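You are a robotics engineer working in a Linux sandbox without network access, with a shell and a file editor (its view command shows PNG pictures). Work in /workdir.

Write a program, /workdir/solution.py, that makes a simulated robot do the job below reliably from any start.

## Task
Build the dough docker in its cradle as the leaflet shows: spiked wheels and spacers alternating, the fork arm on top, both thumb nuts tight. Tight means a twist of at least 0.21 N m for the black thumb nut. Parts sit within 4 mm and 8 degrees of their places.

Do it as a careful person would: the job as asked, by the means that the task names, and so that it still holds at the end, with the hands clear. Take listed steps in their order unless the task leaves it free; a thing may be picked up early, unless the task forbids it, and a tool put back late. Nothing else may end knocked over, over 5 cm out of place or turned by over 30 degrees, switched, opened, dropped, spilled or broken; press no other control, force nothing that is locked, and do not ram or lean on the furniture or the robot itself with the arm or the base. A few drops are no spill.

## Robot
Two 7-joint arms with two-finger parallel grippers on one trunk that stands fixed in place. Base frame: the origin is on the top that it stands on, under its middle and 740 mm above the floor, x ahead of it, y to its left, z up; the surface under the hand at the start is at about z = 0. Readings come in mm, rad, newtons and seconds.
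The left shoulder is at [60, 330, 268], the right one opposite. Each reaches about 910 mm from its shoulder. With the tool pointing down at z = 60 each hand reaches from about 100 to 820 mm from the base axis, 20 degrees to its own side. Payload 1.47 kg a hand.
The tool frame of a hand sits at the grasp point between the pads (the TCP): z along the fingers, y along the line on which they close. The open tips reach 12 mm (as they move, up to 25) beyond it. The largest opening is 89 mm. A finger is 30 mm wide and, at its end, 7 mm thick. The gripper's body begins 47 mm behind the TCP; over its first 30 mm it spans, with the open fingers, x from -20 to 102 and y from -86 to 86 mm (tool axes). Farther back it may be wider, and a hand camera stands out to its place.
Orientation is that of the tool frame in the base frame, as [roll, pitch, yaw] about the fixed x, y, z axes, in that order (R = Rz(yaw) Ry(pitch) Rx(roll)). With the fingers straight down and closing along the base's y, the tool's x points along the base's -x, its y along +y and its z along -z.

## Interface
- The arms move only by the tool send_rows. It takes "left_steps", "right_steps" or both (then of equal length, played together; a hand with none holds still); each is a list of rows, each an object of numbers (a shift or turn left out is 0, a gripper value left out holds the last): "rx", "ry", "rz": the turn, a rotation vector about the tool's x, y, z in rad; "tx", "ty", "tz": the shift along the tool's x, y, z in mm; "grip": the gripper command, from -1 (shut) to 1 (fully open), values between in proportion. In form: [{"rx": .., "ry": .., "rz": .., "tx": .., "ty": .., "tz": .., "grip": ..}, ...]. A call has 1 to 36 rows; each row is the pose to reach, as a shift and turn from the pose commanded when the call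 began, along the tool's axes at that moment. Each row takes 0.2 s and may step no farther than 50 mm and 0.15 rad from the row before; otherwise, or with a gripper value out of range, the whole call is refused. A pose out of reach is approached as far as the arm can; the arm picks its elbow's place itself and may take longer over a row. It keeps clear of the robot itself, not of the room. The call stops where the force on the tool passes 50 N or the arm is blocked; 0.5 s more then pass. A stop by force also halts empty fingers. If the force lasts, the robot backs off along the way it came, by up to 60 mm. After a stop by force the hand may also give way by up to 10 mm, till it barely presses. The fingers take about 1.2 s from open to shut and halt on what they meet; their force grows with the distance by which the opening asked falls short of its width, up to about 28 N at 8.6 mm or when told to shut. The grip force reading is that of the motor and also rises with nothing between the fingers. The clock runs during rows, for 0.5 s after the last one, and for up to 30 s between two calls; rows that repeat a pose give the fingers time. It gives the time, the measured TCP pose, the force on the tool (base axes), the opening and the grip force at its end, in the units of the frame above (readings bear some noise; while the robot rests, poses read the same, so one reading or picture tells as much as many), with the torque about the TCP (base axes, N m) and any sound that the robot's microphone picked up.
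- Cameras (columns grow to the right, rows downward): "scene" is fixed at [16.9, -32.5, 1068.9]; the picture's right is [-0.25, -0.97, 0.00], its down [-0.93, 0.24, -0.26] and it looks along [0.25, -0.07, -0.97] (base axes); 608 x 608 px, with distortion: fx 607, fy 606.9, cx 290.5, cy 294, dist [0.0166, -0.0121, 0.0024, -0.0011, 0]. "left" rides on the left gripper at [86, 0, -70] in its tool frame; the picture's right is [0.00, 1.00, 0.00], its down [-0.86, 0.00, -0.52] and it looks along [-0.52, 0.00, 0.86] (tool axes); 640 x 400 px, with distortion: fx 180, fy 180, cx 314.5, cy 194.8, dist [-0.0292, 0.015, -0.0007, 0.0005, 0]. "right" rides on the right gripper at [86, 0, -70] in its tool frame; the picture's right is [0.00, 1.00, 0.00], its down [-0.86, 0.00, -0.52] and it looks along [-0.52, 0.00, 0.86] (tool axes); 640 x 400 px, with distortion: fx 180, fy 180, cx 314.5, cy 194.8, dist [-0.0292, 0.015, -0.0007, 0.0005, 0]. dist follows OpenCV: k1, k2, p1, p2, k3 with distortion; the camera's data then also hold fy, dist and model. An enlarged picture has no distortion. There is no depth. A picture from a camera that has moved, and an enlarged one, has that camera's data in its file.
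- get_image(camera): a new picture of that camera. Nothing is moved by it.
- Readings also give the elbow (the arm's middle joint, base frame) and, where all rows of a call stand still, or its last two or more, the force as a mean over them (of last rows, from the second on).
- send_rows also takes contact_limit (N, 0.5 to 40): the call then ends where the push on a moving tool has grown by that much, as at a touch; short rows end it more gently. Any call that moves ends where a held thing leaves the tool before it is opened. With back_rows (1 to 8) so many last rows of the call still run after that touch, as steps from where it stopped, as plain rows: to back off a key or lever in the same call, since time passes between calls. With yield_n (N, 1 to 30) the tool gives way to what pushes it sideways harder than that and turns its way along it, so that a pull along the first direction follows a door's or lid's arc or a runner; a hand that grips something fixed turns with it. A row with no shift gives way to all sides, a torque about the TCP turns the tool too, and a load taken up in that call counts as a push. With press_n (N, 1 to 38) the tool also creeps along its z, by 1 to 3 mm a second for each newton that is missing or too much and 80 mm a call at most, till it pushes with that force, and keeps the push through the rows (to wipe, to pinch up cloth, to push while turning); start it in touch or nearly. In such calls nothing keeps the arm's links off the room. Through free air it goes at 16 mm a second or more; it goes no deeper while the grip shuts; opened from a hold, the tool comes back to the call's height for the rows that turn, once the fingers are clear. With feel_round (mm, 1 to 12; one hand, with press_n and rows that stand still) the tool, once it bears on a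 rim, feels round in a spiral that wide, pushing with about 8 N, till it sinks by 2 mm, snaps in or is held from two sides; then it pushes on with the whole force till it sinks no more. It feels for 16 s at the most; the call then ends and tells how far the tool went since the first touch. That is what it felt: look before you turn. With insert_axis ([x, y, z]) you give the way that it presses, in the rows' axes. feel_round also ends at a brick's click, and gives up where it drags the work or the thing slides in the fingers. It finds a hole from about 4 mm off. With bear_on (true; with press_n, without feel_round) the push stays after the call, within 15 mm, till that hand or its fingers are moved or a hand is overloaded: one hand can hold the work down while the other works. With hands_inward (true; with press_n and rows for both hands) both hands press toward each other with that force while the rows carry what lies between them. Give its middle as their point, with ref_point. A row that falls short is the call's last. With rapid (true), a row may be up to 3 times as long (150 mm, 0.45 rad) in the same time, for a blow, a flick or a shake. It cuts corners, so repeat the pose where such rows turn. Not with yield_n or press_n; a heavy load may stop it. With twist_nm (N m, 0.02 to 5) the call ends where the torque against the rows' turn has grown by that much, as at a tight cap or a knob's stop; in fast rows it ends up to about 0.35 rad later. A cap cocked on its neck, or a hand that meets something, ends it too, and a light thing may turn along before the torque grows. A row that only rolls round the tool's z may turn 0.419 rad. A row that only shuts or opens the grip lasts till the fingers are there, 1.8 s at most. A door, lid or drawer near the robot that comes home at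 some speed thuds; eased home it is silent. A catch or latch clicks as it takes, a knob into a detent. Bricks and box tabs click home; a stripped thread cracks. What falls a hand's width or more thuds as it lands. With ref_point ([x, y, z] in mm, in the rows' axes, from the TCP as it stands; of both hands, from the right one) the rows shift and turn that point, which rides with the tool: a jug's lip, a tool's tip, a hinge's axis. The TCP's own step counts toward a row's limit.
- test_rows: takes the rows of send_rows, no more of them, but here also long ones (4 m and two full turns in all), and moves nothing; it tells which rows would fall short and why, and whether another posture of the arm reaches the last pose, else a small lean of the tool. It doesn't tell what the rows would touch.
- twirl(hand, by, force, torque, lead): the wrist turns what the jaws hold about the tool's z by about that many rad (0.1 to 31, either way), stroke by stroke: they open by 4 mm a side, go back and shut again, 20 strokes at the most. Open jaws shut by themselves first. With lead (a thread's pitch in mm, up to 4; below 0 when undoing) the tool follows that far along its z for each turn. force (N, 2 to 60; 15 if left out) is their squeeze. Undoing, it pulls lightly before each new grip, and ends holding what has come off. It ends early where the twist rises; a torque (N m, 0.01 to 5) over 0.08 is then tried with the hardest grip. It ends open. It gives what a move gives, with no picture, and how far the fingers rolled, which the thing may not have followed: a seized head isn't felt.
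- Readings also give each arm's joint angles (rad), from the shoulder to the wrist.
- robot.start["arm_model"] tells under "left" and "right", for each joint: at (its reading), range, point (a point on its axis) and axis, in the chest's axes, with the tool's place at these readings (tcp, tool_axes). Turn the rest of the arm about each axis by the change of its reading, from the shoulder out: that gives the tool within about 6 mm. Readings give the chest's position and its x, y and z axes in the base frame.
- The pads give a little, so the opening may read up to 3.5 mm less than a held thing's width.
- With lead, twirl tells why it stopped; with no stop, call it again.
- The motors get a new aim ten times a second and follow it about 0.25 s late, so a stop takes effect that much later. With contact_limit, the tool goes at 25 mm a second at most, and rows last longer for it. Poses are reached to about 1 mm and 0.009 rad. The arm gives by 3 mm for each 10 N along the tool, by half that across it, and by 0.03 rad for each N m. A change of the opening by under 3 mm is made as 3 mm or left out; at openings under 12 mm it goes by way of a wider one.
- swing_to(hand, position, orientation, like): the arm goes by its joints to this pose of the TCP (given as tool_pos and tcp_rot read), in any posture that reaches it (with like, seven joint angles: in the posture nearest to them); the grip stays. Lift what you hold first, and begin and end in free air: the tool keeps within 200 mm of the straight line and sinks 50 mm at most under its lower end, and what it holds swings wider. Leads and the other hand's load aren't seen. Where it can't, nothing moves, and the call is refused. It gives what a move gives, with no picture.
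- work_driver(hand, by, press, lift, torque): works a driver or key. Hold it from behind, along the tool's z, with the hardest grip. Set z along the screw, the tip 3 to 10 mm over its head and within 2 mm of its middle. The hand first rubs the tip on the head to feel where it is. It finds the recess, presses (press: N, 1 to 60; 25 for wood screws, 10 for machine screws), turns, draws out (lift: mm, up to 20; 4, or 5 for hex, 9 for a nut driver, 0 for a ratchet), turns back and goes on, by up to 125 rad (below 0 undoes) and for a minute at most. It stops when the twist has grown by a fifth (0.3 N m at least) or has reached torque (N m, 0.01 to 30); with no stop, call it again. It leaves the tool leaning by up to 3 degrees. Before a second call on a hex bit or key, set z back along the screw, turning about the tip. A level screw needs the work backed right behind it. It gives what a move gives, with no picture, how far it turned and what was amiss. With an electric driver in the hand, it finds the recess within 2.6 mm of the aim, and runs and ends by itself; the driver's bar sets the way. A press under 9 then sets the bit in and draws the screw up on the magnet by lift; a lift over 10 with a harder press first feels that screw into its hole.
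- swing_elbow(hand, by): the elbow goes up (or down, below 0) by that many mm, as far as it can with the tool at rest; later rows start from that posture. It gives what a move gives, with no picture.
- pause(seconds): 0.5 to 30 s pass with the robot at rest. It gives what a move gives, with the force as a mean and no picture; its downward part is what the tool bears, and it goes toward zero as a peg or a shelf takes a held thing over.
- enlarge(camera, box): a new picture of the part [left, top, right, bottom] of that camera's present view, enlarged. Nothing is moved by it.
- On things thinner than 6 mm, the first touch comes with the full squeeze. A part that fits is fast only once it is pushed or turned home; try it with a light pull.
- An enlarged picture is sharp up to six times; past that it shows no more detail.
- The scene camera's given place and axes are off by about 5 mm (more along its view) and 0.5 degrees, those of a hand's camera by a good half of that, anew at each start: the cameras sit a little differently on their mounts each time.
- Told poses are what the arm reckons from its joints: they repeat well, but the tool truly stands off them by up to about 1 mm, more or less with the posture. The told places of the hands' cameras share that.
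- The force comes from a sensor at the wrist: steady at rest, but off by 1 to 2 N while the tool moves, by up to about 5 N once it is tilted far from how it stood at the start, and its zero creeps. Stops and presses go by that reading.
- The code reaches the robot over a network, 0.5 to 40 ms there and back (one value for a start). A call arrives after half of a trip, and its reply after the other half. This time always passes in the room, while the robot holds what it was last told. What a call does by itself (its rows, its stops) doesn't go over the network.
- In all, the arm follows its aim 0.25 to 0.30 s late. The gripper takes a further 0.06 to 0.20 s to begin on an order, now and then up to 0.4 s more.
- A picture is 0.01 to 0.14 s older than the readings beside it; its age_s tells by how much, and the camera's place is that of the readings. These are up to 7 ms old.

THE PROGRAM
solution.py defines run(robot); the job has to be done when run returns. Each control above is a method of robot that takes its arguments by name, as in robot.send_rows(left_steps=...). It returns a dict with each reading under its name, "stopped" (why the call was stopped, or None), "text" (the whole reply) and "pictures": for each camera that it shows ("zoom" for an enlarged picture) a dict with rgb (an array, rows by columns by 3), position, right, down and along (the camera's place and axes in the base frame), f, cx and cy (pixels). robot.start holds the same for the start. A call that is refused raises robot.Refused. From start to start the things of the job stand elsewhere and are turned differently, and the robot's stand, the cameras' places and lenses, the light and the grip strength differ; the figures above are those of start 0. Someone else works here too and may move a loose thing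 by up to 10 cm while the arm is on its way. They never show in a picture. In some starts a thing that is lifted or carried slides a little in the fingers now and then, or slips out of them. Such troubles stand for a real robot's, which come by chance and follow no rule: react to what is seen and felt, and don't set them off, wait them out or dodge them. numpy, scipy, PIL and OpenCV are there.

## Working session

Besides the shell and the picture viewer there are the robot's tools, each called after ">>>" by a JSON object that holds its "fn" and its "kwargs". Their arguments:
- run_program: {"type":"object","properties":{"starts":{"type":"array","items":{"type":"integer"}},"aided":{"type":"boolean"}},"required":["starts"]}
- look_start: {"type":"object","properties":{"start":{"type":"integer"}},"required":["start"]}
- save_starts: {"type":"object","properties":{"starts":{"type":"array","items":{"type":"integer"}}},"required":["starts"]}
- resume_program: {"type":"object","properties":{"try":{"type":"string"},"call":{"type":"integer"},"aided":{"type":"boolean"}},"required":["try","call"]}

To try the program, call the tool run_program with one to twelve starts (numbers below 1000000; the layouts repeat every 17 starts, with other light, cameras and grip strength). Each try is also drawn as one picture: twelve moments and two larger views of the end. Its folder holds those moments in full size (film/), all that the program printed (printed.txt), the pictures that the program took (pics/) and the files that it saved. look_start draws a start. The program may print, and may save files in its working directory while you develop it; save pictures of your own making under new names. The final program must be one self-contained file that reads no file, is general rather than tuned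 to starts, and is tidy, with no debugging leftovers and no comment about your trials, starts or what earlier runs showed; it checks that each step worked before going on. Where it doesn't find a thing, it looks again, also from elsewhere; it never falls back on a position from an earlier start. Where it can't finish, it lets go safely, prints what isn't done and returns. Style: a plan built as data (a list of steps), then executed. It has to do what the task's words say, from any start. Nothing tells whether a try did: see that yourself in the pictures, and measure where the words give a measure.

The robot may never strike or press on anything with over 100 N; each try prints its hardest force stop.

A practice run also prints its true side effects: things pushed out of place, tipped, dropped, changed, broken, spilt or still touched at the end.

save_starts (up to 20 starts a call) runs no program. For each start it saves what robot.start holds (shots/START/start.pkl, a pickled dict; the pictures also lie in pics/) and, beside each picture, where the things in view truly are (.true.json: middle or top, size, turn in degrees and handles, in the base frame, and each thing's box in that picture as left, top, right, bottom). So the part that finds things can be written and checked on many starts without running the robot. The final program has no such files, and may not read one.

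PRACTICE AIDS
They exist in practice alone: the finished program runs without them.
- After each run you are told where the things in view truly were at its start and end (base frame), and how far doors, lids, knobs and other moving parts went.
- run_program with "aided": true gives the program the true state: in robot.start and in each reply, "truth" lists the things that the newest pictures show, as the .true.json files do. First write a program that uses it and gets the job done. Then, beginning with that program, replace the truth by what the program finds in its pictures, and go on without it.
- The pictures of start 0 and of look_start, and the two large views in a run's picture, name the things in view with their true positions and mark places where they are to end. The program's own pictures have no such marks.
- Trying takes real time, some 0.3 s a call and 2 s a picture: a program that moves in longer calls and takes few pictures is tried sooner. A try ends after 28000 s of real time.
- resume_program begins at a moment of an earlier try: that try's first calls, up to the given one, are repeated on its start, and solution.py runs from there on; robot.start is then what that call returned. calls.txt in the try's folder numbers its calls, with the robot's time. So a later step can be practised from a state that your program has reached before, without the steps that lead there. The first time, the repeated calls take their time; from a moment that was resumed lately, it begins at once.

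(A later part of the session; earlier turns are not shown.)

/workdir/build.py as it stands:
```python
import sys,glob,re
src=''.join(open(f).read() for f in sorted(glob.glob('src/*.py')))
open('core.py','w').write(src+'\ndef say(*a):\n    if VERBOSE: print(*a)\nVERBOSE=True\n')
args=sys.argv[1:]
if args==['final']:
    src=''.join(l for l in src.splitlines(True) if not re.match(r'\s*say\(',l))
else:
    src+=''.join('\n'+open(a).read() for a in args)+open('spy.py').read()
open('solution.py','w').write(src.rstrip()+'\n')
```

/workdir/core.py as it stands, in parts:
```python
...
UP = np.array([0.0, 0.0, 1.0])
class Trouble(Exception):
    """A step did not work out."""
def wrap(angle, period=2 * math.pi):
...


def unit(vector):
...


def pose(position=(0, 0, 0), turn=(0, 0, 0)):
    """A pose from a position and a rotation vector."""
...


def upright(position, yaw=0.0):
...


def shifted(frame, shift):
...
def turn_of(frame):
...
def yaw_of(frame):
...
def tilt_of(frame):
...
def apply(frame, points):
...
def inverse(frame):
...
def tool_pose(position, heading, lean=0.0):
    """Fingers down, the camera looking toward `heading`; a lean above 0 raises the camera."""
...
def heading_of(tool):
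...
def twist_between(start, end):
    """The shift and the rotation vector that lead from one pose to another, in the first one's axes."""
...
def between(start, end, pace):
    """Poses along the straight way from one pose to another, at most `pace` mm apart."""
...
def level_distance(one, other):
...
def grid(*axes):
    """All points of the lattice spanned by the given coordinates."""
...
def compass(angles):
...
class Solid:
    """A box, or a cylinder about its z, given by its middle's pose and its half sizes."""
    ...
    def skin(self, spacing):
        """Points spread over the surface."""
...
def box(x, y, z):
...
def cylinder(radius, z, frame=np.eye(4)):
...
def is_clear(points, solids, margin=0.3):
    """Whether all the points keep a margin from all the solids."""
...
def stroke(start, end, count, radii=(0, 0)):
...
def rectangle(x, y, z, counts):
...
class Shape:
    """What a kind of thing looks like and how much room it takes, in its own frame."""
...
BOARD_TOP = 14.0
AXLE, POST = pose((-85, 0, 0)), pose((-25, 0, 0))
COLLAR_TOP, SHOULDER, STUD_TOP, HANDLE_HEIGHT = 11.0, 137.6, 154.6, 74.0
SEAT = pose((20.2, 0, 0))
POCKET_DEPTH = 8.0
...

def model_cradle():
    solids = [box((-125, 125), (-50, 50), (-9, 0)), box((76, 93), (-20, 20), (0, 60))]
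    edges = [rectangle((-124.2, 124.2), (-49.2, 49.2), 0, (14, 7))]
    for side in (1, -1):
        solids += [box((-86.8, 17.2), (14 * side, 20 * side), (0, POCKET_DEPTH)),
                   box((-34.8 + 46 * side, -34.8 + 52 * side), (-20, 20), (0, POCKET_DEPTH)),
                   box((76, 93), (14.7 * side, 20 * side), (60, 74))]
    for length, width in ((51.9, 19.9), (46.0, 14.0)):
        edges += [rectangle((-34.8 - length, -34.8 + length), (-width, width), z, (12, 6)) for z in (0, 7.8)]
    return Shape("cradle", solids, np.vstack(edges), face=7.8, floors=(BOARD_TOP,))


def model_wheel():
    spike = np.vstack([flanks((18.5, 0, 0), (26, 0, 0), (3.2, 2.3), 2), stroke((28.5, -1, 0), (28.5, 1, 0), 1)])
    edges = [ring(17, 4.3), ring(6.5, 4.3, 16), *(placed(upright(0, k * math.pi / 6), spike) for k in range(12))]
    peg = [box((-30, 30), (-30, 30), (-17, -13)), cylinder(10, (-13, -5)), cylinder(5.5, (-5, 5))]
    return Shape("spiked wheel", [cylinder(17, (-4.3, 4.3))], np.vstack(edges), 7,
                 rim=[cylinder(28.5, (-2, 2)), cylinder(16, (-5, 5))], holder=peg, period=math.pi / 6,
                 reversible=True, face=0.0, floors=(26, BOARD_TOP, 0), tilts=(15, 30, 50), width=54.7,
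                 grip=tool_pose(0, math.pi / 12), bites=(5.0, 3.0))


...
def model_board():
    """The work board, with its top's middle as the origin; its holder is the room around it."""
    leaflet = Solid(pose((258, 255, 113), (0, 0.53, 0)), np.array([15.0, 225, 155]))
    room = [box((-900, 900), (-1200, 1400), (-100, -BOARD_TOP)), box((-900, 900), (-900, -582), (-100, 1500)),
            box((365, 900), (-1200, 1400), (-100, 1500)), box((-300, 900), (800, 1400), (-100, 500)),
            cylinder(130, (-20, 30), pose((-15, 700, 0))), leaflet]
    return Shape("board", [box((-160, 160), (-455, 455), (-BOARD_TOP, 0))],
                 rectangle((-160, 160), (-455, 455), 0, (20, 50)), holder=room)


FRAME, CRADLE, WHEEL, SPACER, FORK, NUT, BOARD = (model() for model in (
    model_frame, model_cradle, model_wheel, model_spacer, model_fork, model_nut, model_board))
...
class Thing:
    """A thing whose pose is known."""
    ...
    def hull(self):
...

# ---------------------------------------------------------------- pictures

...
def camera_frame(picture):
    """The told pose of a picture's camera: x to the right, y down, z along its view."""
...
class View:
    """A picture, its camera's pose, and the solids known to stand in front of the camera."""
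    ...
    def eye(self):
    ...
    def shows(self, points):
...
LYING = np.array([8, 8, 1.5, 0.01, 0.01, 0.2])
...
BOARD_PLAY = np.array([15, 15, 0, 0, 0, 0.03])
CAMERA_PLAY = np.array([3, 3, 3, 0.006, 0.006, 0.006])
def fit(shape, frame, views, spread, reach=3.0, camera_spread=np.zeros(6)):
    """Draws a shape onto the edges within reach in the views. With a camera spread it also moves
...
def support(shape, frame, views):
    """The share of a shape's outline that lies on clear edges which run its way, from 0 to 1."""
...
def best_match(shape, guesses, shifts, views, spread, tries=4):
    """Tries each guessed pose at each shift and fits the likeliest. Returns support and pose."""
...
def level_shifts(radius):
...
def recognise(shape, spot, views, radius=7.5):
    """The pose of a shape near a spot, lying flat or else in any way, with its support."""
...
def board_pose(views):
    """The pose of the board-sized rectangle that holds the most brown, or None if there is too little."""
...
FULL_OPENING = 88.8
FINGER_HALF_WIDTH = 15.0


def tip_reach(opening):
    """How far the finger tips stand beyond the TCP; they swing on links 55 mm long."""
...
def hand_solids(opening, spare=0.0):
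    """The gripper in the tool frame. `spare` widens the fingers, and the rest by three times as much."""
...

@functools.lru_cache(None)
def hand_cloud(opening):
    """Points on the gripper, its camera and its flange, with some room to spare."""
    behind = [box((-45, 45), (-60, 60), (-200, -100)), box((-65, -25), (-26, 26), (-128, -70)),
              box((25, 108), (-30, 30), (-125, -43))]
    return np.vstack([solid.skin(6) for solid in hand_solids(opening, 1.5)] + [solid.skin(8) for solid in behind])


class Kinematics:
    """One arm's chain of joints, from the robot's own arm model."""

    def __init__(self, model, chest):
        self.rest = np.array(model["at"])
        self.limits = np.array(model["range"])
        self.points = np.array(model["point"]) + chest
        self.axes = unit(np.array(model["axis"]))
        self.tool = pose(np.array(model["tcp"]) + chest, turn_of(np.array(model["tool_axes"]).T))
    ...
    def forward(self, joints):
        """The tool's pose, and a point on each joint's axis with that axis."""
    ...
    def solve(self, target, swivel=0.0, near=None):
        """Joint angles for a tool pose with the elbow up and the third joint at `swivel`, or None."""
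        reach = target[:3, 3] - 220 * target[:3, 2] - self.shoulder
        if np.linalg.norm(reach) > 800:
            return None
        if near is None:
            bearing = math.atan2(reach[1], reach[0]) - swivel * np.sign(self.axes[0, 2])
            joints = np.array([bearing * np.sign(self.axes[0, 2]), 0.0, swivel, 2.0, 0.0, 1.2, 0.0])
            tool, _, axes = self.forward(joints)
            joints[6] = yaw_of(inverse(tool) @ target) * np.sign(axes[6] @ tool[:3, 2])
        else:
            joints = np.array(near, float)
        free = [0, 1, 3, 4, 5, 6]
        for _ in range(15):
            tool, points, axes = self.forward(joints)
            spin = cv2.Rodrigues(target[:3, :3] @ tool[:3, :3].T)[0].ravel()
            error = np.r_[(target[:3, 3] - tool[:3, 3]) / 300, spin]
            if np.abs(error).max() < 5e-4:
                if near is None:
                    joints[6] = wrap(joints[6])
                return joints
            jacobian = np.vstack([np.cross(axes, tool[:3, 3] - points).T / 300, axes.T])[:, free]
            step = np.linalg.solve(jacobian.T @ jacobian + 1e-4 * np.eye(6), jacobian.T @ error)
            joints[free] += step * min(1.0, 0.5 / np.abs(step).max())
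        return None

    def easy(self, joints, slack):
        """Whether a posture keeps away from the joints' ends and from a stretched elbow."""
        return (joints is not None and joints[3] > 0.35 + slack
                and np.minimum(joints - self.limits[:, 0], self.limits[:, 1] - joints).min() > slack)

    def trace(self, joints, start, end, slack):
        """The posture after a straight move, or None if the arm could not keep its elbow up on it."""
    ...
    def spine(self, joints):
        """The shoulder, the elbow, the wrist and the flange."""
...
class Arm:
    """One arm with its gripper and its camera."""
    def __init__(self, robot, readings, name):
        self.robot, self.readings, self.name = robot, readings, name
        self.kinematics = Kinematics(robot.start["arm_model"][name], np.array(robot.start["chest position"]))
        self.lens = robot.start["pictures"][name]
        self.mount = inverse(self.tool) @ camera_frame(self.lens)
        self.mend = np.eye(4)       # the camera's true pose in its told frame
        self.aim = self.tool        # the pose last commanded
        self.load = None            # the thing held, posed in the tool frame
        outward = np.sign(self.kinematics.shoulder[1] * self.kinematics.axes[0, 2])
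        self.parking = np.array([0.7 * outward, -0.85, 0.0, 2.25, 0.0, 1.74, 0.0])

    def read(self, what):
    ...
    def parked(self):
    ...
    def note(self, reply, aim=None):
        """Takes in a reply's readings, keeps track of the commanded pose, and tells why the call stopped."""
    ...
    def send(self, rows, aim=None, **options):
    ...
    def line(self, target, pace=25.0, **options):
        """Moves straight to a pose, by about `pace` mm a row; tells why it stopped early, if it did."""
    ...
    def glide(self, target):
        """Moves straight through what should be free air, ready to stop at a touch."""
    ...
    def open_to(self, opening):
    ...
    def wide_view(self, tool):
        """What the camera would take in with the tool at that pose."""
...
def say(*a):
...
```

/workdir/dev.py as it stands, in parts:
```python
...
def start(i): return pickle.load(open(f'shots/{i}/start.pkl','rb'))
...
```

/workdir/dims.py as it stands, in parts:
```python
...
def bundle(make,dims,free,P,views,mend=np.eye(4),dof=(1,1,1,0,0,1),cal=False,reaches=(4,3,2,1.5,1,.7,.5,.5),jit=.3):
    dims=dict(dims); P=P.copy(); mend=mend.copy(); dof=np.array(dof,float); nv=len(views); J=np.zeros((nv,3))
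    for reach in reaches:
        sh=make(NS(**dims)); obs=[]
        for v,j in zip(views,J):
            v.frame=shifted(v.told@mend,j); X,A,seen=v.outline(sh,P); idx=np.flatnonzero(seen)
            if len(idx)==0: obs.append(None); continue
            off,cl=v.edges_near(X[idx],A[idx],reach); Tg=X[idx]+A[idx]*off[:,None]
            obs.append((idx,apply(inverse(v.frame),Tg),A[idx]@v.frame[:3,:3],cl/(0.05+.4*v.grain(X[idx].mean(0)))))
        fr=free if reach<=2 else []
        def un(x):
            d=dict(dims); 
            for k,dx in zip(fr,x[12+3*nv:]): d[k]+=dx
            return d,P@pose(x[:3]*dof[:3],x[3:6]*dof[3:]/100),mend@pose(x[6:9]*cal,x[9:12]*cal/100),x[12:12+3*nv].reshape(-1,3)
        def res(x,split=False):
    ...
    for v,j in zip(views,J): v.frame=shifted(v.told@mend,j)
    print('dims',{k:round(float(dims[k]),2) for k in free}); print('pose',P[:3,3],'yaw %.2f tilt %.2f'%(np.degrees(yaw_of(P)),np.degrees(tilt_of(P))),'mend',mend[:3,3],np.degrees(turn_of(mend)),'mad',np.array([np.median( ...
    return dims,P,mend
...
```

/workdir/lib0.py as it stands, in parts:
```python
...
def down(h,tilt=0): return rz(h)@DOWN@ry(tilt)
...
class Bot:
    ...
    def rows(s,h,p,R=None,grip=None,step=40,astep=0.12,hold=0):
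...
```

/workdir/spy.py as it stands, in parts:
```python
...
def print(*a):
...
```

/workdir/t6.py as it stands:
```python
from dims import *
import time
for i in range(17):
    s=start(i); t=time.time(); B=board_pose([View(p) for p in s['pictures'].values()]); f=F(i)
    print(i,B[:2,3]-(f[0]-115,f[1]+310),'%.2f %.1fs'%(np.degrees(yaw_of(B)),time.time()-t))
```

View /workdir/v/a.png

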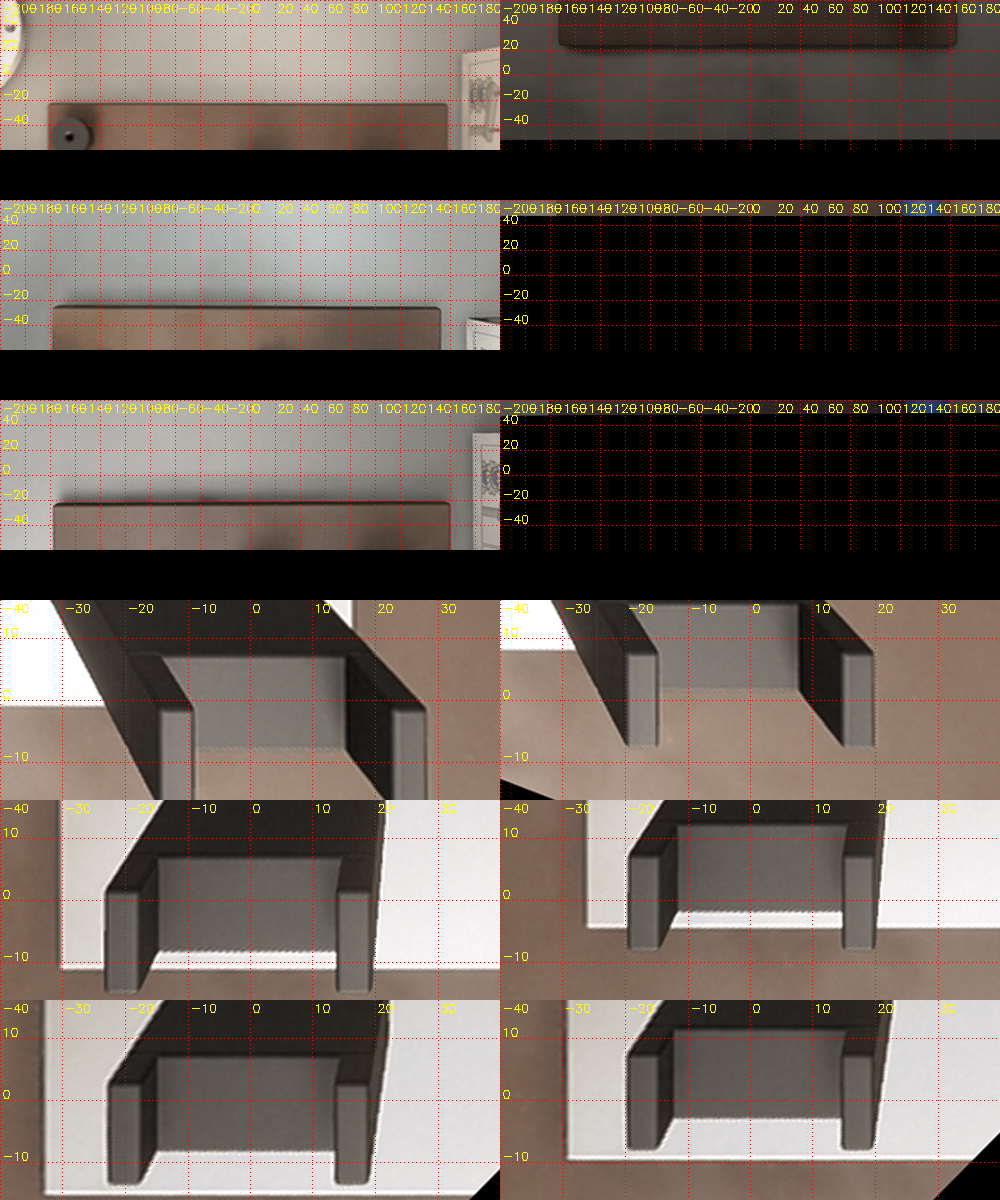

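```bash
cd /workdir && cat > ed.py <<'E'
def sub(f,a,b,c=1):
    f=f if '/' in f else __import__('glob').glob(f'src/{f}_*.py')[0]
    s=open(f).read(); assert a in s,(f,a); open(f,'w').write(s.replace(a,b,c))
E
python3 - <<'E'
from ed import sub
s=open('src/c_parts.py').read()
a=s.index('def model_cradle'); b=s.index('def model_wheel')
s=s[:a]+'''def model_cradle():
    rest = (77.5, 92.5)
    solids = [box((-125, 125), (-50, 50), (-9, 0)), box(rest, (-19.7, 19.7), (0, 60))]
    edges = [rectangle((-124.2, 124.2), (-49.2, 49.2), 0, (14, 7))]
    for side in (1, -1):
        solids += [box((-86.8, 17.2), (14 * side, 20 * side), (0, POCKET_DEPTH)),
                   box((-34.8 + 46 * side, -34.8 + 52 * side), (-20, 20), (0, POCKET_DEPTH)),
                   box(rest, (15 * side, 19.7 * side), (60, 74))]
        edges += [rectangle(rest, (15 * side, 19.7 * side), 74, (3, 1)),
                  *(stroke((x, 19.7 * side, 3), (x, 19.7 * side, 71), 6) for x in rest)]
    for length, width in ((51.9, 19.9), (46.0, 14.0)):
        edges += [rectangle((-34.8 - length, -34.8 + length), (-width, width), z, (12, 6)) for z in (0, 7.8)]
    return Shape("cradle", solids, np.vstack(edges), face=7.8, floors=(BOARD_TOP,))


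'''+s[b:]
a=s.index('    leaflet = Solid'); b=s.index('FRAME, CRADLE, WHEEL')
s=s[:a]+'''    leaflet = Solid(pose((258, 272, 113), (0, 0.53, 0)), np.array([15.0, 225, 155]))
    room = [box((-900, 900), (-1200, 1400), (-100, -BOARD_TOP)), box((-900, 900), (-900, -565), (-100, 1500)),
            box((365, 900), (-1200, 1400), (-100, 1500)), box((-300, 900), (817, 1400), (-100, 500)),
            cylinder(130, (-20, 30), pose((-15, 717, 0))), leaflet]
    return Shape("board", [box((-160, 160), (-443, 443), (-BOARD_TOP, 0))],
                 rectangle((-160, 160), (-443, 443), 0, (20, 50)), holder=room)


'''+s[b:]
open('src/c_parts.py','w').write(s)

s=open('src/f_arm.py').read()
a=s.index('@functools.lru_cache'); b=s.index('class Kinematics')
s=s[:a]+'''@functools.lru_cache(None)
def hand_cloud(opening, spare=TIGHT):
    """Points on the gripper, its camera and its flange, with some room to spare."""
    behind = [box((-45, 45), (-60, 60), (-200, -100)), box((-65, -25), (-26, 26), (-128, -70)),
              box((25, 102), (-30, 30), (-120, -47))]
    return np.vstack([solid.skin(6) for solid in hand_solids(opening, spare)]
                     + [Solid(solid.frame, solid.half + 2 * spare).skin(8) for solid in behind])


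'''+s[b:]
s=s.replace('FINGER_HALF_WIDTH = 15.0\n','FINGER_HALF_WIDTH = 15.0\nROOMY, TIGHT = 5.0, 1.5\n')
s=s.replace('''        reach = target[:3, 3] - 220 * target[:3, 2] - self.shoulder
        if np.linalg.norm(reach) > 800:''','''        reach = target[:3, 3] - 247 * target[:3, 2] - self.shoulder
        if np.linalg.norm(reach) > 730:''')
s=s.replace('joints[3] > 0.35 + slack','joints[3] > 0.55 + slack')
s=s.replace('''        self.load = None            # the thing held, posed in the tool frame
''','''        self.load = None            # the thing held, posed in the tool frame
        self.way_out = UP           # the direction in which the hand came down
''')
open('src/f_arm.py','w').write(s)
E
cat > src/g_pilot.py <<'E'
# ---------------------------------------------------------------- what stands where

class Bench:
    """The things found so far, and what stands fixed around them."""

    def __init__(self, start, arms):
        self.arms = arms
        self.board = None
        self.things = []
        self.built = []         # what is joined to the frame, posed in the frame's axes
        self.holders = []
        scene_camera = box((-35, 35), (-35, 35), (-60, 5)).at(camera_frame(start["pictures"]["scene"]))
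        self.rig = [cylinder(60, (0, 1100)), scene_camera]
        for arm in arms:
            foot = pose(arm.kinematics.shoulder * (1, 1, 0))
            self.rig += [cylinder(66, (0, 15), foot), cylinder(55, (0, 330), foot)]

    def all_of(self, shape):
        return [thing for thing in self.things if thing.shape is shape]

    def the(self, shape):
        if not self.all_of(shape):
            raise Trouble(f"the {shape.name} is not to be seen")
        return self.all_of(shape)[0]

    def missing(self, shape):
        held = [arm.load for arm in self.arms if arm.load]
        return shape.count - sum(thing.shape is shape for thing in self.things + self.built + held)

    def add(self, thing):
        self.things.append(thing)
        shape = thing.shape
        if abs(shape.foot(thing.frame) - shape.floors[0]) < 3:
            self.holders += [solid.at(thing.frame) for solid in shape.holder]

    def solids(self, *spared):
        """The room taken by the robot's stand and by all things but the spared ones."""
        joined = [Thing(part.shape, frame.frame @ part.frame) for frame in self.all_of(FRAME) for part in self.built]
        return self.rig + [solid for thing in self.things + joined if thing not in spared for solid in thing.solids]

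    def obstacles(self, *spared):
        room = [solid.at(self.board) for solid in BOARD.solids + BOARD.holder]
        return room + self.holders + self.solids(*spared)


# ---------------------------------------------------------------- getting about

CRUISE = 228.0      # the hand travels above this, clear of the finished docker
SWIVELS = (0.0, 0.3, -0.3, 0.6, -0.6)
JAW_PLAY = 12.0


@dataclass
class Route:
    """A way down to a goal: straight from the top, then plumb for the last `rise` mm."""
    joints: np.ndarray
    top: np.ndarray
    goal: np.ndarray
    way_out: np.ndarray
    rise: float


class Pilot:
    """Moves the arms about without touching anything; one works while the other is parked."""

    def __init__(self, bench):
        self.bench, self.arms = bench, bench.arms

    def other(self, arm):
        return next(other for other in self.arms if other is not arm)

    def obstacles(self, arm, *spared):
        other = self.other(arm)
        return self.bench.obstacles(*spared) + other.solids(other.parking)

    @staticmethod
    def links_clear(arm, joints, obstacles):
        elbow, wrist, flange = arm.kinematics.spine(joints)[1:]
        return is_clear(np.vstack([np.linspace(elbow, wrist, 9), np.linspace(wrist, flange, 3)]), obstacles, 65)

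    def postures(self, arm, tool, obstacles):
        for swivel in SWIVELS:
            joints = arm.kinematics.solve(tool, swivel)
            if arm.kinematics.easy(joints, 0.12) and self.links_clear(arm, joints, obstacles):
                yield joints

    def route(self, arm, goal, load, spare, rise=25.0, spared=()):
        """A route on which the hand, open or shut on a load, gets to a pose and away again, or None."""
        obstacles = self.obstacles(arm, *spared)
        hand = np.vstack([hand_cloud(load.shape.width + play, spare) for play in (0, JAW_PLAY)])
        near = shifted(goal, rise * UP)
        if not all(is_clear(apply(tool, hand), obstacles) for tool in between(near, goal, 12)[::-1]):
            return None
        climb = max(CRUISE - apply(near, hand)[:, 2].min(), 30)
        for way_out in (UP, -goal[:3, 2])[:1 if goal[2, 2] < -0.99 else 2]:
            top = shifted(near, way_out * climb / way_out[2])
            for joints in self.postures(arm, top, obstacles):
                low = arm.kinematics.trace(joints, top, near, 0.08)
                low = None if low is None else arm.kinematics.trace(low, near, goal, 0.08)
                if low is not None and self.links_clear(arm, low, obstacles):
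                    cloud = np.vstack([hand, load.hull])
                    if all(is_clear(apply(tool, cloud), obstacles) for tool in between(near, top, 20)):
                        return Route(joints, top, goal, way_out, rise)
                    break
        return None

    def swing_clear(self, arm, start, end):
        other = self.other(arm)
        obstacles = self.bench.obstacles() + other.solids(other.joints)
        hand, cloud = hand_cloud(round(arm.opening))[::5], arm.cloud[::3]
        for joints in np.linspace(start, end, 3 + int(np.abs(end - start).max() / 0.12))[1:-1]:
            tool = arm.kinematics.forward(joints)[0]
            if not (apply(tool, hand)[:, 2].min() > CRUISE - 30 and is_clear(apply(tool, cloud), obstacles, 8)
                    and self.links_clear(arm, joints, obstacles)):
                return False
        return True

    def swing(self, arm, joints, target=None):
        """Swings an arm to a posture, directly or by way of a higher one."""
        raised = (arm.joints + joints) / 2 - (0, 0.3, 0, 0, 0, -0.3, 0)
        drawn_in = [np.r_[posture[0], arm.parking[1:6], posture[6]] for posture in (arm.joints, joints)]
        for stops in ([], [raised], drawn_in, [arm.parking]):
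            way = [arm.joints, *stops, joints]
            if all(self.swing_clear(arm, start, end) for start, end in zip(way, way[1:])):
                for stop in stops:
                    arm.swing(stop)
                arm.swing(joints, target)
                return
        raise Trouble(f"the {arm.name} arm has no clear way there")

    def rise(self, arm):
        """Takes the hand up to cruising height the way it came down."""
        for way, most, move in ((UP, 25, arm.glide), (arm.way_out, math.inf, arm.line)):
            climb = CRUISE - apply(arm.aim, hand_cloud(round(arm.opening)))[:, 2].min()
            if climb > 8 and move(shifted(arm.aim, way * min(climb, most) / way[2])):
                raise Trouble(f"the {arm.name} hand is held back")
        arm.way_out = UP

    def park(self, arm):
        if not arm.parked:
            self.rise(arm)
            self.swing(arm, arm.parking)

    def travel(self, arm, joints, target, way_out=UP):
        self.park(self.other(arm))
        self.rise(arm)
        self.swing(arm, joints, target)
        arm.way_out = way_out

    def go_and_see(self, points, screens, arms, eyes=(), heading=None, height=255.0):
        """Takes a camera to where it sees the points well, and from another side than the given eyes do."""
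        middle = points.mean(0)
        points = points[::max(len(points) // 60, 1)]
        screens = [solid for solid in screens if solid.distance(middle) < 350]
        options = []
        for arm, bearing, (ahead, aside) in itertools.product(
                arms, np.arange(12) * math.pi / 6 + (heading or 0.0),
                ((110, 0), (40, 0), (170, 0), (90, 110), (90, -110), (230, 0))):
            tool = tool_pose(apply(upright(middle * (1, 1, 0), bearing), (86 - ahead, aside, height)), bearing)
            distance = level_distance(tool[:3, 3], arm.kinematics.shoulder)
            if not 140 < distance < 690 or tool[0, 3] < 100:
                continue
            view = arm.wide_view(tool).behind(screens)
            likeness = max((unit(eye - middle) @ unit(view.eye - middle) for eye in eyes), default=0.0)
            turn = abs(wrap(bearing - (heading_of(arm.tool) if heading is None else heading)))
            options.append((10 * (1 - view.shows(points).mean()) + 20 * max(likeness - 0.84, 0)
                            + np.linalg.norm(view.eye - middle) / 60 + distance / 400 + arm.parked
                            + 3 * bool(arm.load) + turn * (0.15 if heading is None else 2), arm, tool))
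        for _, arm, tool in sorted(options, key=lambda option: option[0]):
            obstacles = self.obstacles(arm)
            if is_clear(apply(tool, arm.cloud), obstacles, 15):
                for joints in self.postures(arm, tool, obstacles):
                    self.travel(arm, joints, tool)
                    return arm
        raise Trouble("no camera can get a view there")


E
cat > src/h_scout.py <<'E'
# ---------------------------------------------------------------- finding things

HINT, SURE = 0.4, 0.58      # the support that earns a closer look, and the support that counts as seen
KINDS = (CRADLE, FRAME, WHEEL, SPACER, FORK, NUT)
TILE = grid(np.linspace(-150, 150, 5), np.linspace(-160, 160, 5), [0])


class Scout:
    """Finds the things with the hands' cameras and keeps the bench's knowledge of them fresh."""

    def __init__(self, bench, pilot):
        self.bench, self.pilot = bench, pilot

    def look(self, arm, thing, *more_points):
        """A view of a thing from where the hand is."""
        view = arm.look(np.vstack([surroundings(thing), *more_points]))
        return view.behind(self.bench.solids(thing))

    def views_of(self, thing, count=2):
        """Goes to see a thing from several sides."""
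        views, arms = [], self.bench.arms
        for _ in range(count):
            eyes = [view.eye for view in views]
            arms = [self.pilot.go_and_see(thing.hull, self.bench.solids(thing), arms, eyes)]
            views.append(self.look(arms[0], thing))
        return views

    def tile(self, middle):
        """Goes to see the area round a point; returns the arm, its view and the area."""
        area = apply(upright((*middle[:2], BOARD_TOP), yaw_of(self.bench.board)), TILE)
        arm = self.pilot.go_and_see(area, self.bench.solids(), self.bench.arms, height=290.0)
        return arm, arm.look(area), area

    def sweep(self, rows=(-110, 90), columns=(-375, -125, 125, 375)):
        """Tiles over the whole board and the top around it."""
        middles = [(x, y, 0) for index, y in enumerate(columns) for x in rows[::(-1) ** index]]
        return [self.tile(middle) for middle in apply(self.bench.board, middles)]

    def hints(self, shape, tiles):
        """Poses at which the tiles seem to show a shape, the likeliest first."""
        found = []
        for _, view, area in tiles:
            view = view.behind(self.bench.solids())
            found += [recognise(shape, spot, [view]) for spot in spots(shape, view, area)]
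        say('hints', shape.name, [(round(s, 2), f[:3, 3].round().tolist()) for s, f in sorted(found, key=lambda e: -e[0])][:14])
        return [frame for score, frame in sorted(found, key=lambda entry: -entry[0]) if score > HINT]

    def examine(self, shape, guess):
        """Looks at a likely place from two sides, and notes the thing if it is there."""
        score, frame = recognise(shape, guess, self.views_of(Thing(shape, guess)), radius=12)
        say('EXAMINE', shape.name, round(score, 2), frame[:3, 3], 'yaw %.1f tilt %.1f' % (math.degrees(yaw_of(frame)), math.degrees(tilt_of(frame))))
        if score > SURE and is_clear(frame[None, :3, 3], self.bench.solids(), 2):
            self.bench.add(Thing(shape, frame))

    def find(self, shape, tiles):
        tried = []
        for guess in self.hints(shape, tiles) if self.bench.missing(shape) > 0 else ():
            fresh = all(np.linalg.norm(twist_between(other, guess) * ((1,), (5 * (shape.size > 100),))) > 12
                        for other in tried)
            if self.bench.missing(shape) > 0 and fresh and is_clear(guess[None, :3, 3], self.bench.solids(), 3):
                tried.append(guess)
                self.examine(shape, guess)

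    def search(self, near=None):
        """Looks for whatever is missing: near a place, then everywhere, then from other viewpoints."""
        rounds = [self.sweep, lambda: self.sweep((-210, -10, 170), (-480, -240, 0, 240, 480))]
        if near is not None:
            rounds.insert(0, lambda: [self.tile(near)])
        for take_tiles in rounds:
            if any(self.bench.missing(shape) > 0 for shape in KINDS):
                tiles = take_tiles()
                for shape in KINDS:
                    self.find(shape, tiles)

    def calibrate(self, arm, guess):
        """Works out how the hand's camera truly sits, from six views of the cradle."""
        cradle, views = Thing(CRADLE, guess), []
        for index in range(6):
            self.pilot.go_and_see(cradle.hull, self.bench.rig, [arm], [view.eye for view in views[-1:]],
                                  heading=index * math.pi / 3, height=(255.0, 330.0)[index % 2])
            views.append(self.look(arm, cradle))
        level = upright((*guess[:2, 3], BOARD_TOP - CRADLE.foot(np.eye(4))), yaw_of(guess))
        frame, mend = fit(CRADLE, level, views, LYING * (1, 1, 0, 1, 1, 1), 8.0, CAMERA_PLAY)
        score = support(CRADLE, frame, views)
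        say('CALIBRATE', arm.name, round(score, 2), frame[:3, 3], 'tilt %.2f' % math.degrees(tilt_of(frame)), mend[:3, 3], np.degrees(turn_of(mend)))
        if score < SURE:
            raise Trouble(f"the {arm.name} camera's views of the cradle do not agree")
        arm.mend = arm.mend @ mend

    def survey(self, robot):
        """Finds the board, tunes both cameras and finds all the things."""
        bench = self.bench
        bench.board = board_pose([View(picture) for picture in robot.start["pictures"].values()])
        if bench.board is None:
            raise Trouble("the board is not to be seen")
        tiles = self.sweep()
        guess = self.hints(CRADLE, tiles)[0]
        for arm in sorted(bench.arms, key=lambda arm: arm.parked):
            self.calibrate(arm, guess)
        for arm, view, _ in tiles:
            view.frame = view.frame @ arm.mend
        bench.board = fit(BOARD, bench.board, [view.behind(bench.rig) for _, view, _ in tiles], BOARD_PLAY, 15)[0]
        say('BOARD', bench.board[:3, 3], math.degrees(yaw_of(bench.board)))
        for shape in KINDS:
            self.find(shape, tiles)
        self.search()

    def follow(self, thing, views):
        """Refines a thing's pose from fresh views, and forgets the thing if it is no longer there."""
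        score, frame = best_match(thing.shape, [thing.frame], level_shifts(6), views, SETTLED)
        say('follow', thing.shape.name, round(score, 2), frame[:3, 3], 'by', frame[:3, 3] - thing.position, np.degrees(twist_between(thing.frame, frame)[1]))
        if score < SURE - 0.08:
            self.bench.things.remove(thing)
            raise Trouble(f"the {thing.shape.name} is no longer where it was")
        thing.frame = frame


def surroundings(thing):
    """Points that frame a thing, with a margin."""
    return (thing.hull[::7, None] + 16 * compass(np.arange(4) * math.pi / 2)).reshape(-1, 3)


E
cat > src/i_fitter.py <<'E'
# ---------------------------------------------------------------- handling the parts

TIGHTENING = 0.3        # N m, comfortably over the 0.21 asked for
THREAD_PITCH = 1.0
LEANS = np.radians(np.arange(-180, 180, 15))


@dataclass(eq=False)
class Step:
    """One part to be fitted."""
    words: str
    shape: Shape
    host: Shape
    seat: np.ndarray        # the part's final pose in the host's axes
    guide_top: float        # the height, on the host, of the pocket's rim or of the stud's tip
    thread: float = 0.0     # how far above its seat it comes to rest before it is screwed down

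    @property
    def entry(self):
        """The height above the seat at which the part hangs just clear of its guide."""
        return self.guide_top + 12 - self.shape.foot(self.seat)

    def release(self, grasp):
        """The height above the seat at which the stud would come too near the gripper's body."""
        return max(self.guide_top - 40 - (self.seat @ grasp)[2, 3], 0.0)

    def at(self, host, seat, height):
        return host.frame @ pose((0, 0, height)) @ seat


def grasp_pose(shape, turn=0.0, bite=None, lean=0.0, offset=0.0):
    """The tool's pose on a part, in the part's axes."""
    reach = tip_reach(shape.width) - (bite or shape.bites[0])
    return upright(0, turn) @ shape.grip @ pose(turn=(0, lean, 0)) @ pose((-offset, 0, -reach))


def righted(thing):
    """The same pose of a part with its better side up and, if it is round, its y axis level."""
    frame = thing.frame
    if thing.shape.reversible and frame[2, 2] < 0:
        frame = frame @ pose(turn=(math.pi, 0, 0))
    if not thing.shape.period and tilt_of(frame) > 0.1:
        frame = frame @ upright(0, math.atan2(frame[2, 1], frame[2, 0]))
    return frame


class Fitter:
    """Picks the parts up and fits them."""

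    def __init__(self, bench, pilot, scout):
        self.bench, self.pilot, self.scout = bench, pilot, scout
        self.failed = []        # tool poses at which a pick came to nothing

    # ---- planning

    def awkwardness(self, arm, tool):
        """Low where the last joint stands near its middle."""
        inward = arm.kinematics.shoulder - tool[:3, 3]
        return abs(wrap(heading_of(tool) - math.atan2(inward[1], inward[0])))

    def way_in(self, arm, step, load):
        """For a load in the hand: the seat, the route to it and a posture from which to sight it, or None."""
        host, grasp = self.bench.the(step.host), inverse(load.frame)
        release = step.release(grasp)

        def cost(seat):
            beside_post = abs(abs(heading_of(seat @ grasp)) - 2.3)
            return beside_post + 0.3 * self.awkwardness(arm, host.frame @ seat @ grasp)

        for seat in sorted((step.seat @ upright(0, turn) for turn in step.shape.turns), key=cost):
            route = self.pilot.route(arm, step.at(host, seat, release) @ grasp, load, TIGHT, step.entry - release)
            if route:
                lookout = shifted(route.top, 70 * compass(heading_of(route.top)))
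                joints = arm.kinematics.trace(route.joints, route.top, lookout, 0.08)
                if joints is not None and is_clear(apply(lookout, arm.cloud), self.pilot.obstacles(arm), 8):
                    return seat, route, lookout, joints
        return None

    def way_to(self, arm, thing, grasp, spare):
        goal = thing.frame @ grasp
        if any(np.linalg.norm(twist_between(other, goal) * ((1,), (30,))) < 10 for other in self.failed):
            return None
        return self.pilot.route(arm, goal, Thing(thing.shape, inverse(grasp)), spare, spared=[thing])

    def square_hold(self, arm, thing, spare):
        """A grasp in line with the part's axis and the route to it, or None."""
        for bite in thing.shape.bites:
            grasps = [grasp_pose(thing.shape, turn, bite) for turn in thing.shape.turns]
            for grasp in sorted(grasps, key=lambda grasp: self.awkwardness(arm, thing.frame @ grasp)):
                route = (thing.frame @ grasp)[2, 2] < -0.55 and self.way_to(arm, thing, grasp, spare)
                if route:
                    return grasp, route
        return None

    def any_hold(self, arm, thing):
        """The grasp from which a part can best be laid down flat, and the route to it, or None."""
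        shape, options = thing.shape, []
        for turn, lean, offset, bite in itertools.product(shape.turns, LEANS, (0, 6, -6, 12, -12), (8, 5, 2.6)):
            grasp = grasp_pose(shape, turn, bite, lean, offset)
            tool = thing.frame @ grasp
            if tool[2, 2] < -0.58 and abs(tool[2, 1]) < 0.5:
                left_over = abs(lean - np.clip(lean, *LAYING_LEANS))
                options.append((10 * left_over + abs(lean) + 3 * abs(tool[2, 1]) + abs(offset) / 15 - bite / 8
                                + 0.2 * self.awkwardness(arm, tool), len(options), grasp))
        for _, _, grasp in sorted(options):
            route = self.way_to(arm, thing, grasp, TIGHT + 1)
            if route:
                return grasp, route
        return None

    def way_down(self, arm, load, takers):
        """A route on which to lay a load on a free spot of the board within the takers' easy reach, or None."""
        bench, shape = self.bench, load.shape
        spots = apply(bench.board, grid(np.arange(-120, 121, 20), np.arange(-400, 401, 20), [0]))
        crowd = bench.holders + bench.solids()
        room = np.min([solid.distance(spots + height * UP) for solid in crowd for height in (5, 60, 120)], axis=0)
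        for hand in [arm, *takers[:1]]:
            distance = np.linalg.norm((spots - hand.kinematics.shoulder)[:, :2], axis=1)
            room[(distance < 270) | (distance > 610)] = 0
        costs = np.linalg.norm(spots - arm.tool[:3, 3], axis=1) / 5 - np.minimum(room - shape.size, 55)
        axis = load.frame[:3, 2]
        lean = np.clip(math.atan2(axis[0], -axis[2]), *LAYING_LEANS)
        cloud = np.vstack([hand_cloud(shape.width), load.hull])
        for index in [index for index in np.argsort(costs) if room[index] > shape.size + 15][:40]:
            tools = [tool_pose(spots[index], heading, lean) for heading in np.arange(12) * math.pi / 6]
            for tool in sorted(tools, key=lambda tool: self.awkwardness(arm, tool)):
                tool = shifted(tool, spots[index] - (tool @ load.frame)[:3, 3])
                tool = shifted(tool, (BOARD_TOP + 1 - apply(tool, cloud)[:, 2].min()) * UP)
                route = self.pilot.route(arm, tool, load, TIGHT)
                if route:
                    return route
        return None

    # ---- moving

    def settle(self, arm, goal):
        """Goes gently down to a goal; a touch just short of it is good enough."""
        if arm.line(goal, 2.5, contact_limit=5.0) and np.linalg.norm(goal[:3, 3] - arm.tool[:3, 3]) > 3:
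            raise Trouble(f"the {arm.name} hand met something on its way down")

    def pick(self, arm, thing, grasp, route):
        shape = thing.shape
        say('PICK', arm.name, shape.name, thing.position, 'heading %.0f tilt %.0f' % (math.degrees(heading_of(route.goal)), 180 - math.degrees(tilt_of(route.goal))), inverse(grasp)[:3, 3])
        self.failed.append(route.goal)
        self.pilot.travel(arm, route.joints, route.top, route.way_out)
        arm.open_to(shape.width + JAW_PLAY)
        views = [self.scout.look(arm, thing)]
        self.scout.follow(thing, views)
        arm.glide(shifted(thing.frame @ grasp, route.rise * UP + 20 * route.way_out))
        views.append(self.scout.look(arm, thing))
        self.scout.follow(thing, views)
        goal = thing.frame @ grasp
        arm.glide(shifted(goal, route.rise * UP))
        self.bench.things.remove(thing)
        self.settle(arm, goal)
        arm.send([{"grip": -1.0}], arm.aim)
        width = arm.opening
        if abs(width - shape.width) > 3:
            arm.open_to(shape.width + JAW_PLAY)
            raise Trouble(f"the fingers shut to {width:.0f} mm, which is not the {shape.name}")
        arm.load = Thing(shape, inverse(arm.tool) @ thing.frame)
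        self.pilot.rise(arm)
        self.failed.pop()

    def lay_down(self, arm, takers):
        """Lays what the hand holds on a free spot and looks how it came to lie."""
        load = arm.load
        route = self.way_down(arm, load, takers)
        if route is None:
            raise Trouble(f"there is no free spot for the {load.shape.name}")
        say('LAY', (route.goal @ load.frame)[:3, 3], 'tilt %.0f' % math.degrees(tilt_of(route.goal @ load.frame)))
        self.pilot.travel(arm, route.joints, route.top, route.way_out)
        arm.glide(shifted(route.goal, route.rise * UP))
        self.settle(arm, route.goal)
        guess = arm.tool @ load.frame
        arm.open_to(load.shape.width + JAW_PLAY)
        self.scout.examine(load.shape, guess)
        self.scout.search(guess[:3, 3])

    def fetch(self, step):
        """Gets a part squarely into a hand that can fit it, first moving the part if it lies awkwardly."""
        shape = step.shape
        for _ in range(5):
            arms = sorted(self.bench.arms, key=lambda arm: arm.parked)
            takers = [arm for arm in arms if self.way_in(arm, step, Thing(shape, inverse(grasp_pose(shape))))]
            if not takers:
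                raise Trouble(f"neither hand can reach the {shape.name}'s place")
            self.bench.the(shape)
            host = self.bench.the(step.host)
            parts = sorted(self.bench.all_of(shape), key=lambda part: level_distance(part.position, host.position))
            for part in parts:
                part.frame = righted(part)
            for spare, part, arm in itertools.product((ROOMY, TIGHT), parts, takers):
                hold = self.square_hold(arm, part, spare)
                if hold:
                    self.pick(arm, part, *hold)
                    return arm
            self.move_aside(parts, takers)
        raise Trouble(f"the {shape.name} will not lie so that it can be taken")

    def move_aside(self, parts, takers):
        for part in parts:
            for arm in sorted(self.bench.arms, key=lambda arm: level_distance(arm.kinematics.shoulder, part.position)):
                hold = self.square_hold(arm, part, TIGHT) or self.any_hold(arm, part)
                if hold:
                    self.pick(arm, part, *hold)
                    self.lay_down(arm, takers)
                    return
        raise Trouble(f"neither hand can get hold of the {parts[0].shape.name}")

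    def sight(self, arm, host, views):
        """Measures anew where the host stands and how the part sits in the fingers."""
        load, tool = arm.load, arm.tool
        held = Thing(load.shape, tool @ load.frame)
        view = self.scout.look(arm, host, surroundings(held))
        self.scout.follow(host, views + [view.behind(held.solids)])
        pad = pose((0, 0, tip_reach(load.shape.width) - 5))
        guesses = [tool @ pad @ pose(turn=(0, pitch, 0)) @ inverse(pad) @ load.frame for pitch in (0, -0.2, 0.2)]
        slides = np.arange(-9, 9.1, 1.5)
        score, frame = best_match(load.shape, guesses, grid(slides, [0], slides) @ tool[:3, :3].T, [view], HELD)
        say('held', round(score, 2), (inverse(tool) @ frame)[:3, 3], 'by', (inverse(tool) @ frame - load.frame)[:3, 3], np.degrees(tool[:3, :3].T @ turn_of(frame @ inverse(held.frame))))
        if score < HINT:
            raise Trouble(f"the {load.shape.name} cannot be made out in the fingers")
        load.frame = inverse(tool) @ frame

    def insert(self, arm, step):
        """Lowers the part in the hand onto its guide and lets go; returns its seat."""
        host, load = self.bench.the(step.host), arm.load
        way = self.way_in(arm, step, load)
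        if way is None:
            raise Trouble(f"the {step.shape.name} cannot be fitted the way it is held")
        seat, route, lookout, joints = way

        def tool_at(height):
            return step.at(host, seat, height) @ inverse(load.frame)

        self.pilot.travel(arm, joints, lookout)
        views = [self.scout.look(arm, host).behind(Thing(load.shape, arm.tool @ load.frame).solids)]
        self.scout.follow(host, views)
        arm.line(route.top)
        for _ in range(3):
            arm.glide(tool_at(step.entry + 3))
            self.sight(arm, host, views)
            release = step.release(inverse(load.frame))
            arm.glide(tool_at(step.entry - 4))
            say('aim error', (inverse(step.at(host, seat, step.entry - 4)) @ arm.tool @ load.frame)[:3, 3])
            arm.line(tool_at(release or step.thread - 2.5), 2.0, contact_limit=4.0)
            height = (inverse(host.frame @ seat) @ arm.tool @ load.frame)[2, 3]
            say('height', round(height, 2), 'of', round(release, 1), step.thread)
            if height < release + step.thread + 2.5:
                arm.open_to(step.shape.width + JAW_PLAY)
                return seat
        raise Trouble(f"the {step.shape.name} does not go onto its place")

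    def tighten(self, arm, step):
        """Screws a nut down until the wrist feels the tightening torque."""
        host, height = self.bench.the(step.host), step.thread
        for _ in range(8):
            turn = heading_of(inverse(host.frame) @ arm.tool)
            centred = step.at(host, step.seat, height) @ grasp_pose(step.shape, turn)
            arm.glide(shifted(centred, 4 * UP))
            self.settle(arm, centred)
            reply = arm.robot.twirl(hand=arm.name, by=15, force=15, torque=TIGHTENING, lead=THREAD_PITCH)
            if arm.note(reply):
                if "torque" in reply["stopped"]:
                    return
                raise Trouble(f"turning the nut was stopped: {reply['stopped']}")
            height = max(height - THREAD_PITCH * reply["fingers rolled"] / (2 * math.pi), 0.0)
        raise Trouble("the nut turns without getting tight")

    def check(self, arm, step, seat):
        """Sees that the part sits on its seat, and books it as built."""
        bench, shape, host = self.bench, step.shape, self.bench.the(step.host)
        self.pilot.rise(arm)
        for take_views in (lambda: [self.scout.look(arm, host, surroundings(Thing(shape, host.frame @ seat)))],
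                           lambda: self.scout.views_of(host)):
            views = take_views()
            guesses = [host.frame @ seat @ upright(0, turn) for turn in (0, -0.17, 0.17)]
            shifts = np.arange(-3, step.entry, 1.5)[:, None] * host.frame[:3, 2]
            score, frame = best_match(shape, guesses, shifts, [view.behind(host.solids) for view in views], SETTLED)
            error = inverse(host.frame @ seat) @ frame
            say('CHECK', step.words, round(score, 2), error[:3, 3], np.degrees(turn_of(error)))
            if score > HINT and np.linalg.norm(error[:3, 3]) < 3 and tilt_of(error) < 0.1:
                if shape is FRAME:
                    bench.things.remove(host)
                    bench.things.append(Thing(FRAME, frame))
                    bench.built.append(Thing(CRADLE, inverse(frame) @ host.frame))
                else:
                    bench.built.append(Thing(shape, seat))
                return
        if score > SURE:
            bench.things.append(Thing(shape, frame))
        raise Trouble(f"the {shape.name} is not on its seat")

    def perform(self, step):
        arm = next((arm for arm in self.bench.arms if arm.load), None) or self.fetch(step)
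        seat = self.insert(arm, step)
        if step.thread:
            self.tighten(arm, step)
        self.check(arm, step, seat)

    def recover(self):
        """After a mishap: takes the hand up, finds what is missing and lays down what is held."""
        arm = min(self.bench.arms, key=lambda arm: arm.parked)
        self.pilot.rise(arm)
        self.scout.search(arm.tool[:3, 3])


E
cat > src/j_plan.py <<'E'
# ---------------------------------------------------------------- the job

ATTEMPTS = 6


def make_plan():
    """The leaflet's steps in their order."""
    plan = [Step("frame in the cradle", FRAME, CRADLE, SEAT, POCKET_DEPTH)]
    height = COLLAR_TOP
    for index in range(WHEEL.count + SPACER.count):
        shape = (WHEEL, SPACER)[index % 2]
        half = -shape.foot(np.eye(4))
        plan.append(Step(f"{shape.name} {index // 2 + 1} on the axle", shape, FRAME,
                         AXLE @ pose((0, 0, height + half)), STUD_TOP))
        height += 2 * half
    plan.append(Step("fork arm on the studs", FORK, FRAME, (AXLE + POST) / 2 @ pose((0, 0, SHOULDER + 3)), STUD_TOP))
    for name, column in (("axle", AXLE), ("post", POST)):
        plan.append(Step(f"thumb nut tight on the {name}", NUT, FRAME, column @ pose((0, 0, SHOULDER + 15)),
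                         STUD_TOP, thread=5.4))
    return plan


def run(robot):
    readings = dict(robot.start)
    bench = Bench(robot.start, [Arm(robot, readings, name) for name in ("right", "left")])
    pilot = Pilot(bench)
    scout = Scout(bench, pilot)
    fitter = Fitter(bench, pilot, scout)
    plan = make_plan()
    scout.survey(robot)
    while plan:
        for attempt in range(ATTEMPTS):
            try:
                if attempt:
                    fitter.recover()
                fitter.perform(plan[0])
                break
            except (Trouble, robot.Refused) as trouble:
                print(f"{plan[0].words}: {trouble}")
        else:
            break
        plan.pop(0)
    for arm in bench.arms:
        pilot.park(arm)
    print("Not done: " + "; ".join(step.words for step in plan) if plan else "The dough docker is built.")
E
python3 - <<'E'
from ed import sub
sub('e','BOARD_PLAY = ','SETTLED = np.array([3, 3, 2, 0.02, 0.02, 0.1])\nHELD = np.array([3, 3, 3, 0.08, 0.08, 0.08])\nBOARD_PLAY = ')
sub('i','LEANS = np.radians(np.arange(-180, 180, 15))\n','LEANS = np.radians(np.arange(-180, 180, 15))\nLAYING_LEANS = (-0.6, 0.85)\n')
E
python3 build.py && python3 t6.py 2>&1 | head -20; python3 -c "
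from core import *
import numpy as np
for l in (-.5,.5):
    g=grasp_pose(SPACER,0,3,l); a=inverse(g)[:3,2]; print(l, math.atan2(a[0],-a[2]))
for s in make_plan(): print(s.words,s.seat[:3,3],s.entry,s.release(grasp_pose(s.shape)))
"
```

```text
0 [  4.27 -18.97] -0.46 1.3s
1 [ -1.34 -21.27] 0.02 1.3s
2 [  1.83 -17.2 ] -1.78 1.3s
3 [  1.06 -16.53] -1.71 1.2s
4 [-0.56  4.88] -0.49 1.2s
5 [  0.87 -19.5 ] 0.32 1.2s
6 [ -4.72 -17.34] -0.02 1.3s
7 [  4.26 -14.77] -0.64 1.2s
8 [ -0.63 -15.37] 0.36 1.2s
9 [ -1.59 -19.84] -0.19 1.2s
10 [  7.11 -20.82] 0.44 1.2s
11 [ -3.26 -23.76] -0.09 1.2s
12 [ -0.63 -20.91] 0.09 1.2s
13 [  6.24 -19.76] -1.18 1.2s
14 [  3.57 -12.62] -1.18 1.2s
15 [ -3.59 -17.93] -0.16 1.3s
16 [ -2.17 -18.23] -0.15 1.2s
-0.5 -0.49999999999999994
0.5 0.49999999999999994
frame in the cradle [20.2  0.   0. ] 20.0 0.0
spiked wheel 1 on the axle [-85.   0.  16.] 155.6 81.78689837502486
spacer 1 on the axle [-85.    0.   25.5] 145.6 67.21794464490236
spiked wheel 2 on the axle [-85.   0.  35.] 136.6 62.78689837502487
spacer 2 on the axle [-85.    0.   44.5] 126.6 48.21794464490236
spiked wheel 3 on the axle [-85.   0.  54.] 117.6 43.78689837502486
spacer 3 on the axle [-85.    0.   63.5] 107.6 29.21794464490236
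spiked wheel 4 on the axle [-85.   0.  73.] 98.6 24.78689837502486
spacer 4 on the axle [-85.    0.   82.5] 88.6 10.21794464490236
spiked wheel 5 on the axle [-85.   0.  92.] 79.6 5.786898375024862
spacer 5 on the axle [-85.    0.  101.5] 69.6 0.0
spiked wheel 6 on the axle [-85.   0. 111.] 60.599999999999994 0.0
spacer 6 on the axle [-85.    0.  120.5] 50.599999999999994 0.0
spiked wheel 7 on the axle [-85.   0. 130.] 41.599999999999994 0.0
fork arm on the studs [-55.    0.  140.6] 29.0 0.0
thumb nut tight on the axle [-85.    0.  152.6] 23.0 0.0
thumb nut tight on the post [-25.    0.  152.6] 23.0 0.0
```

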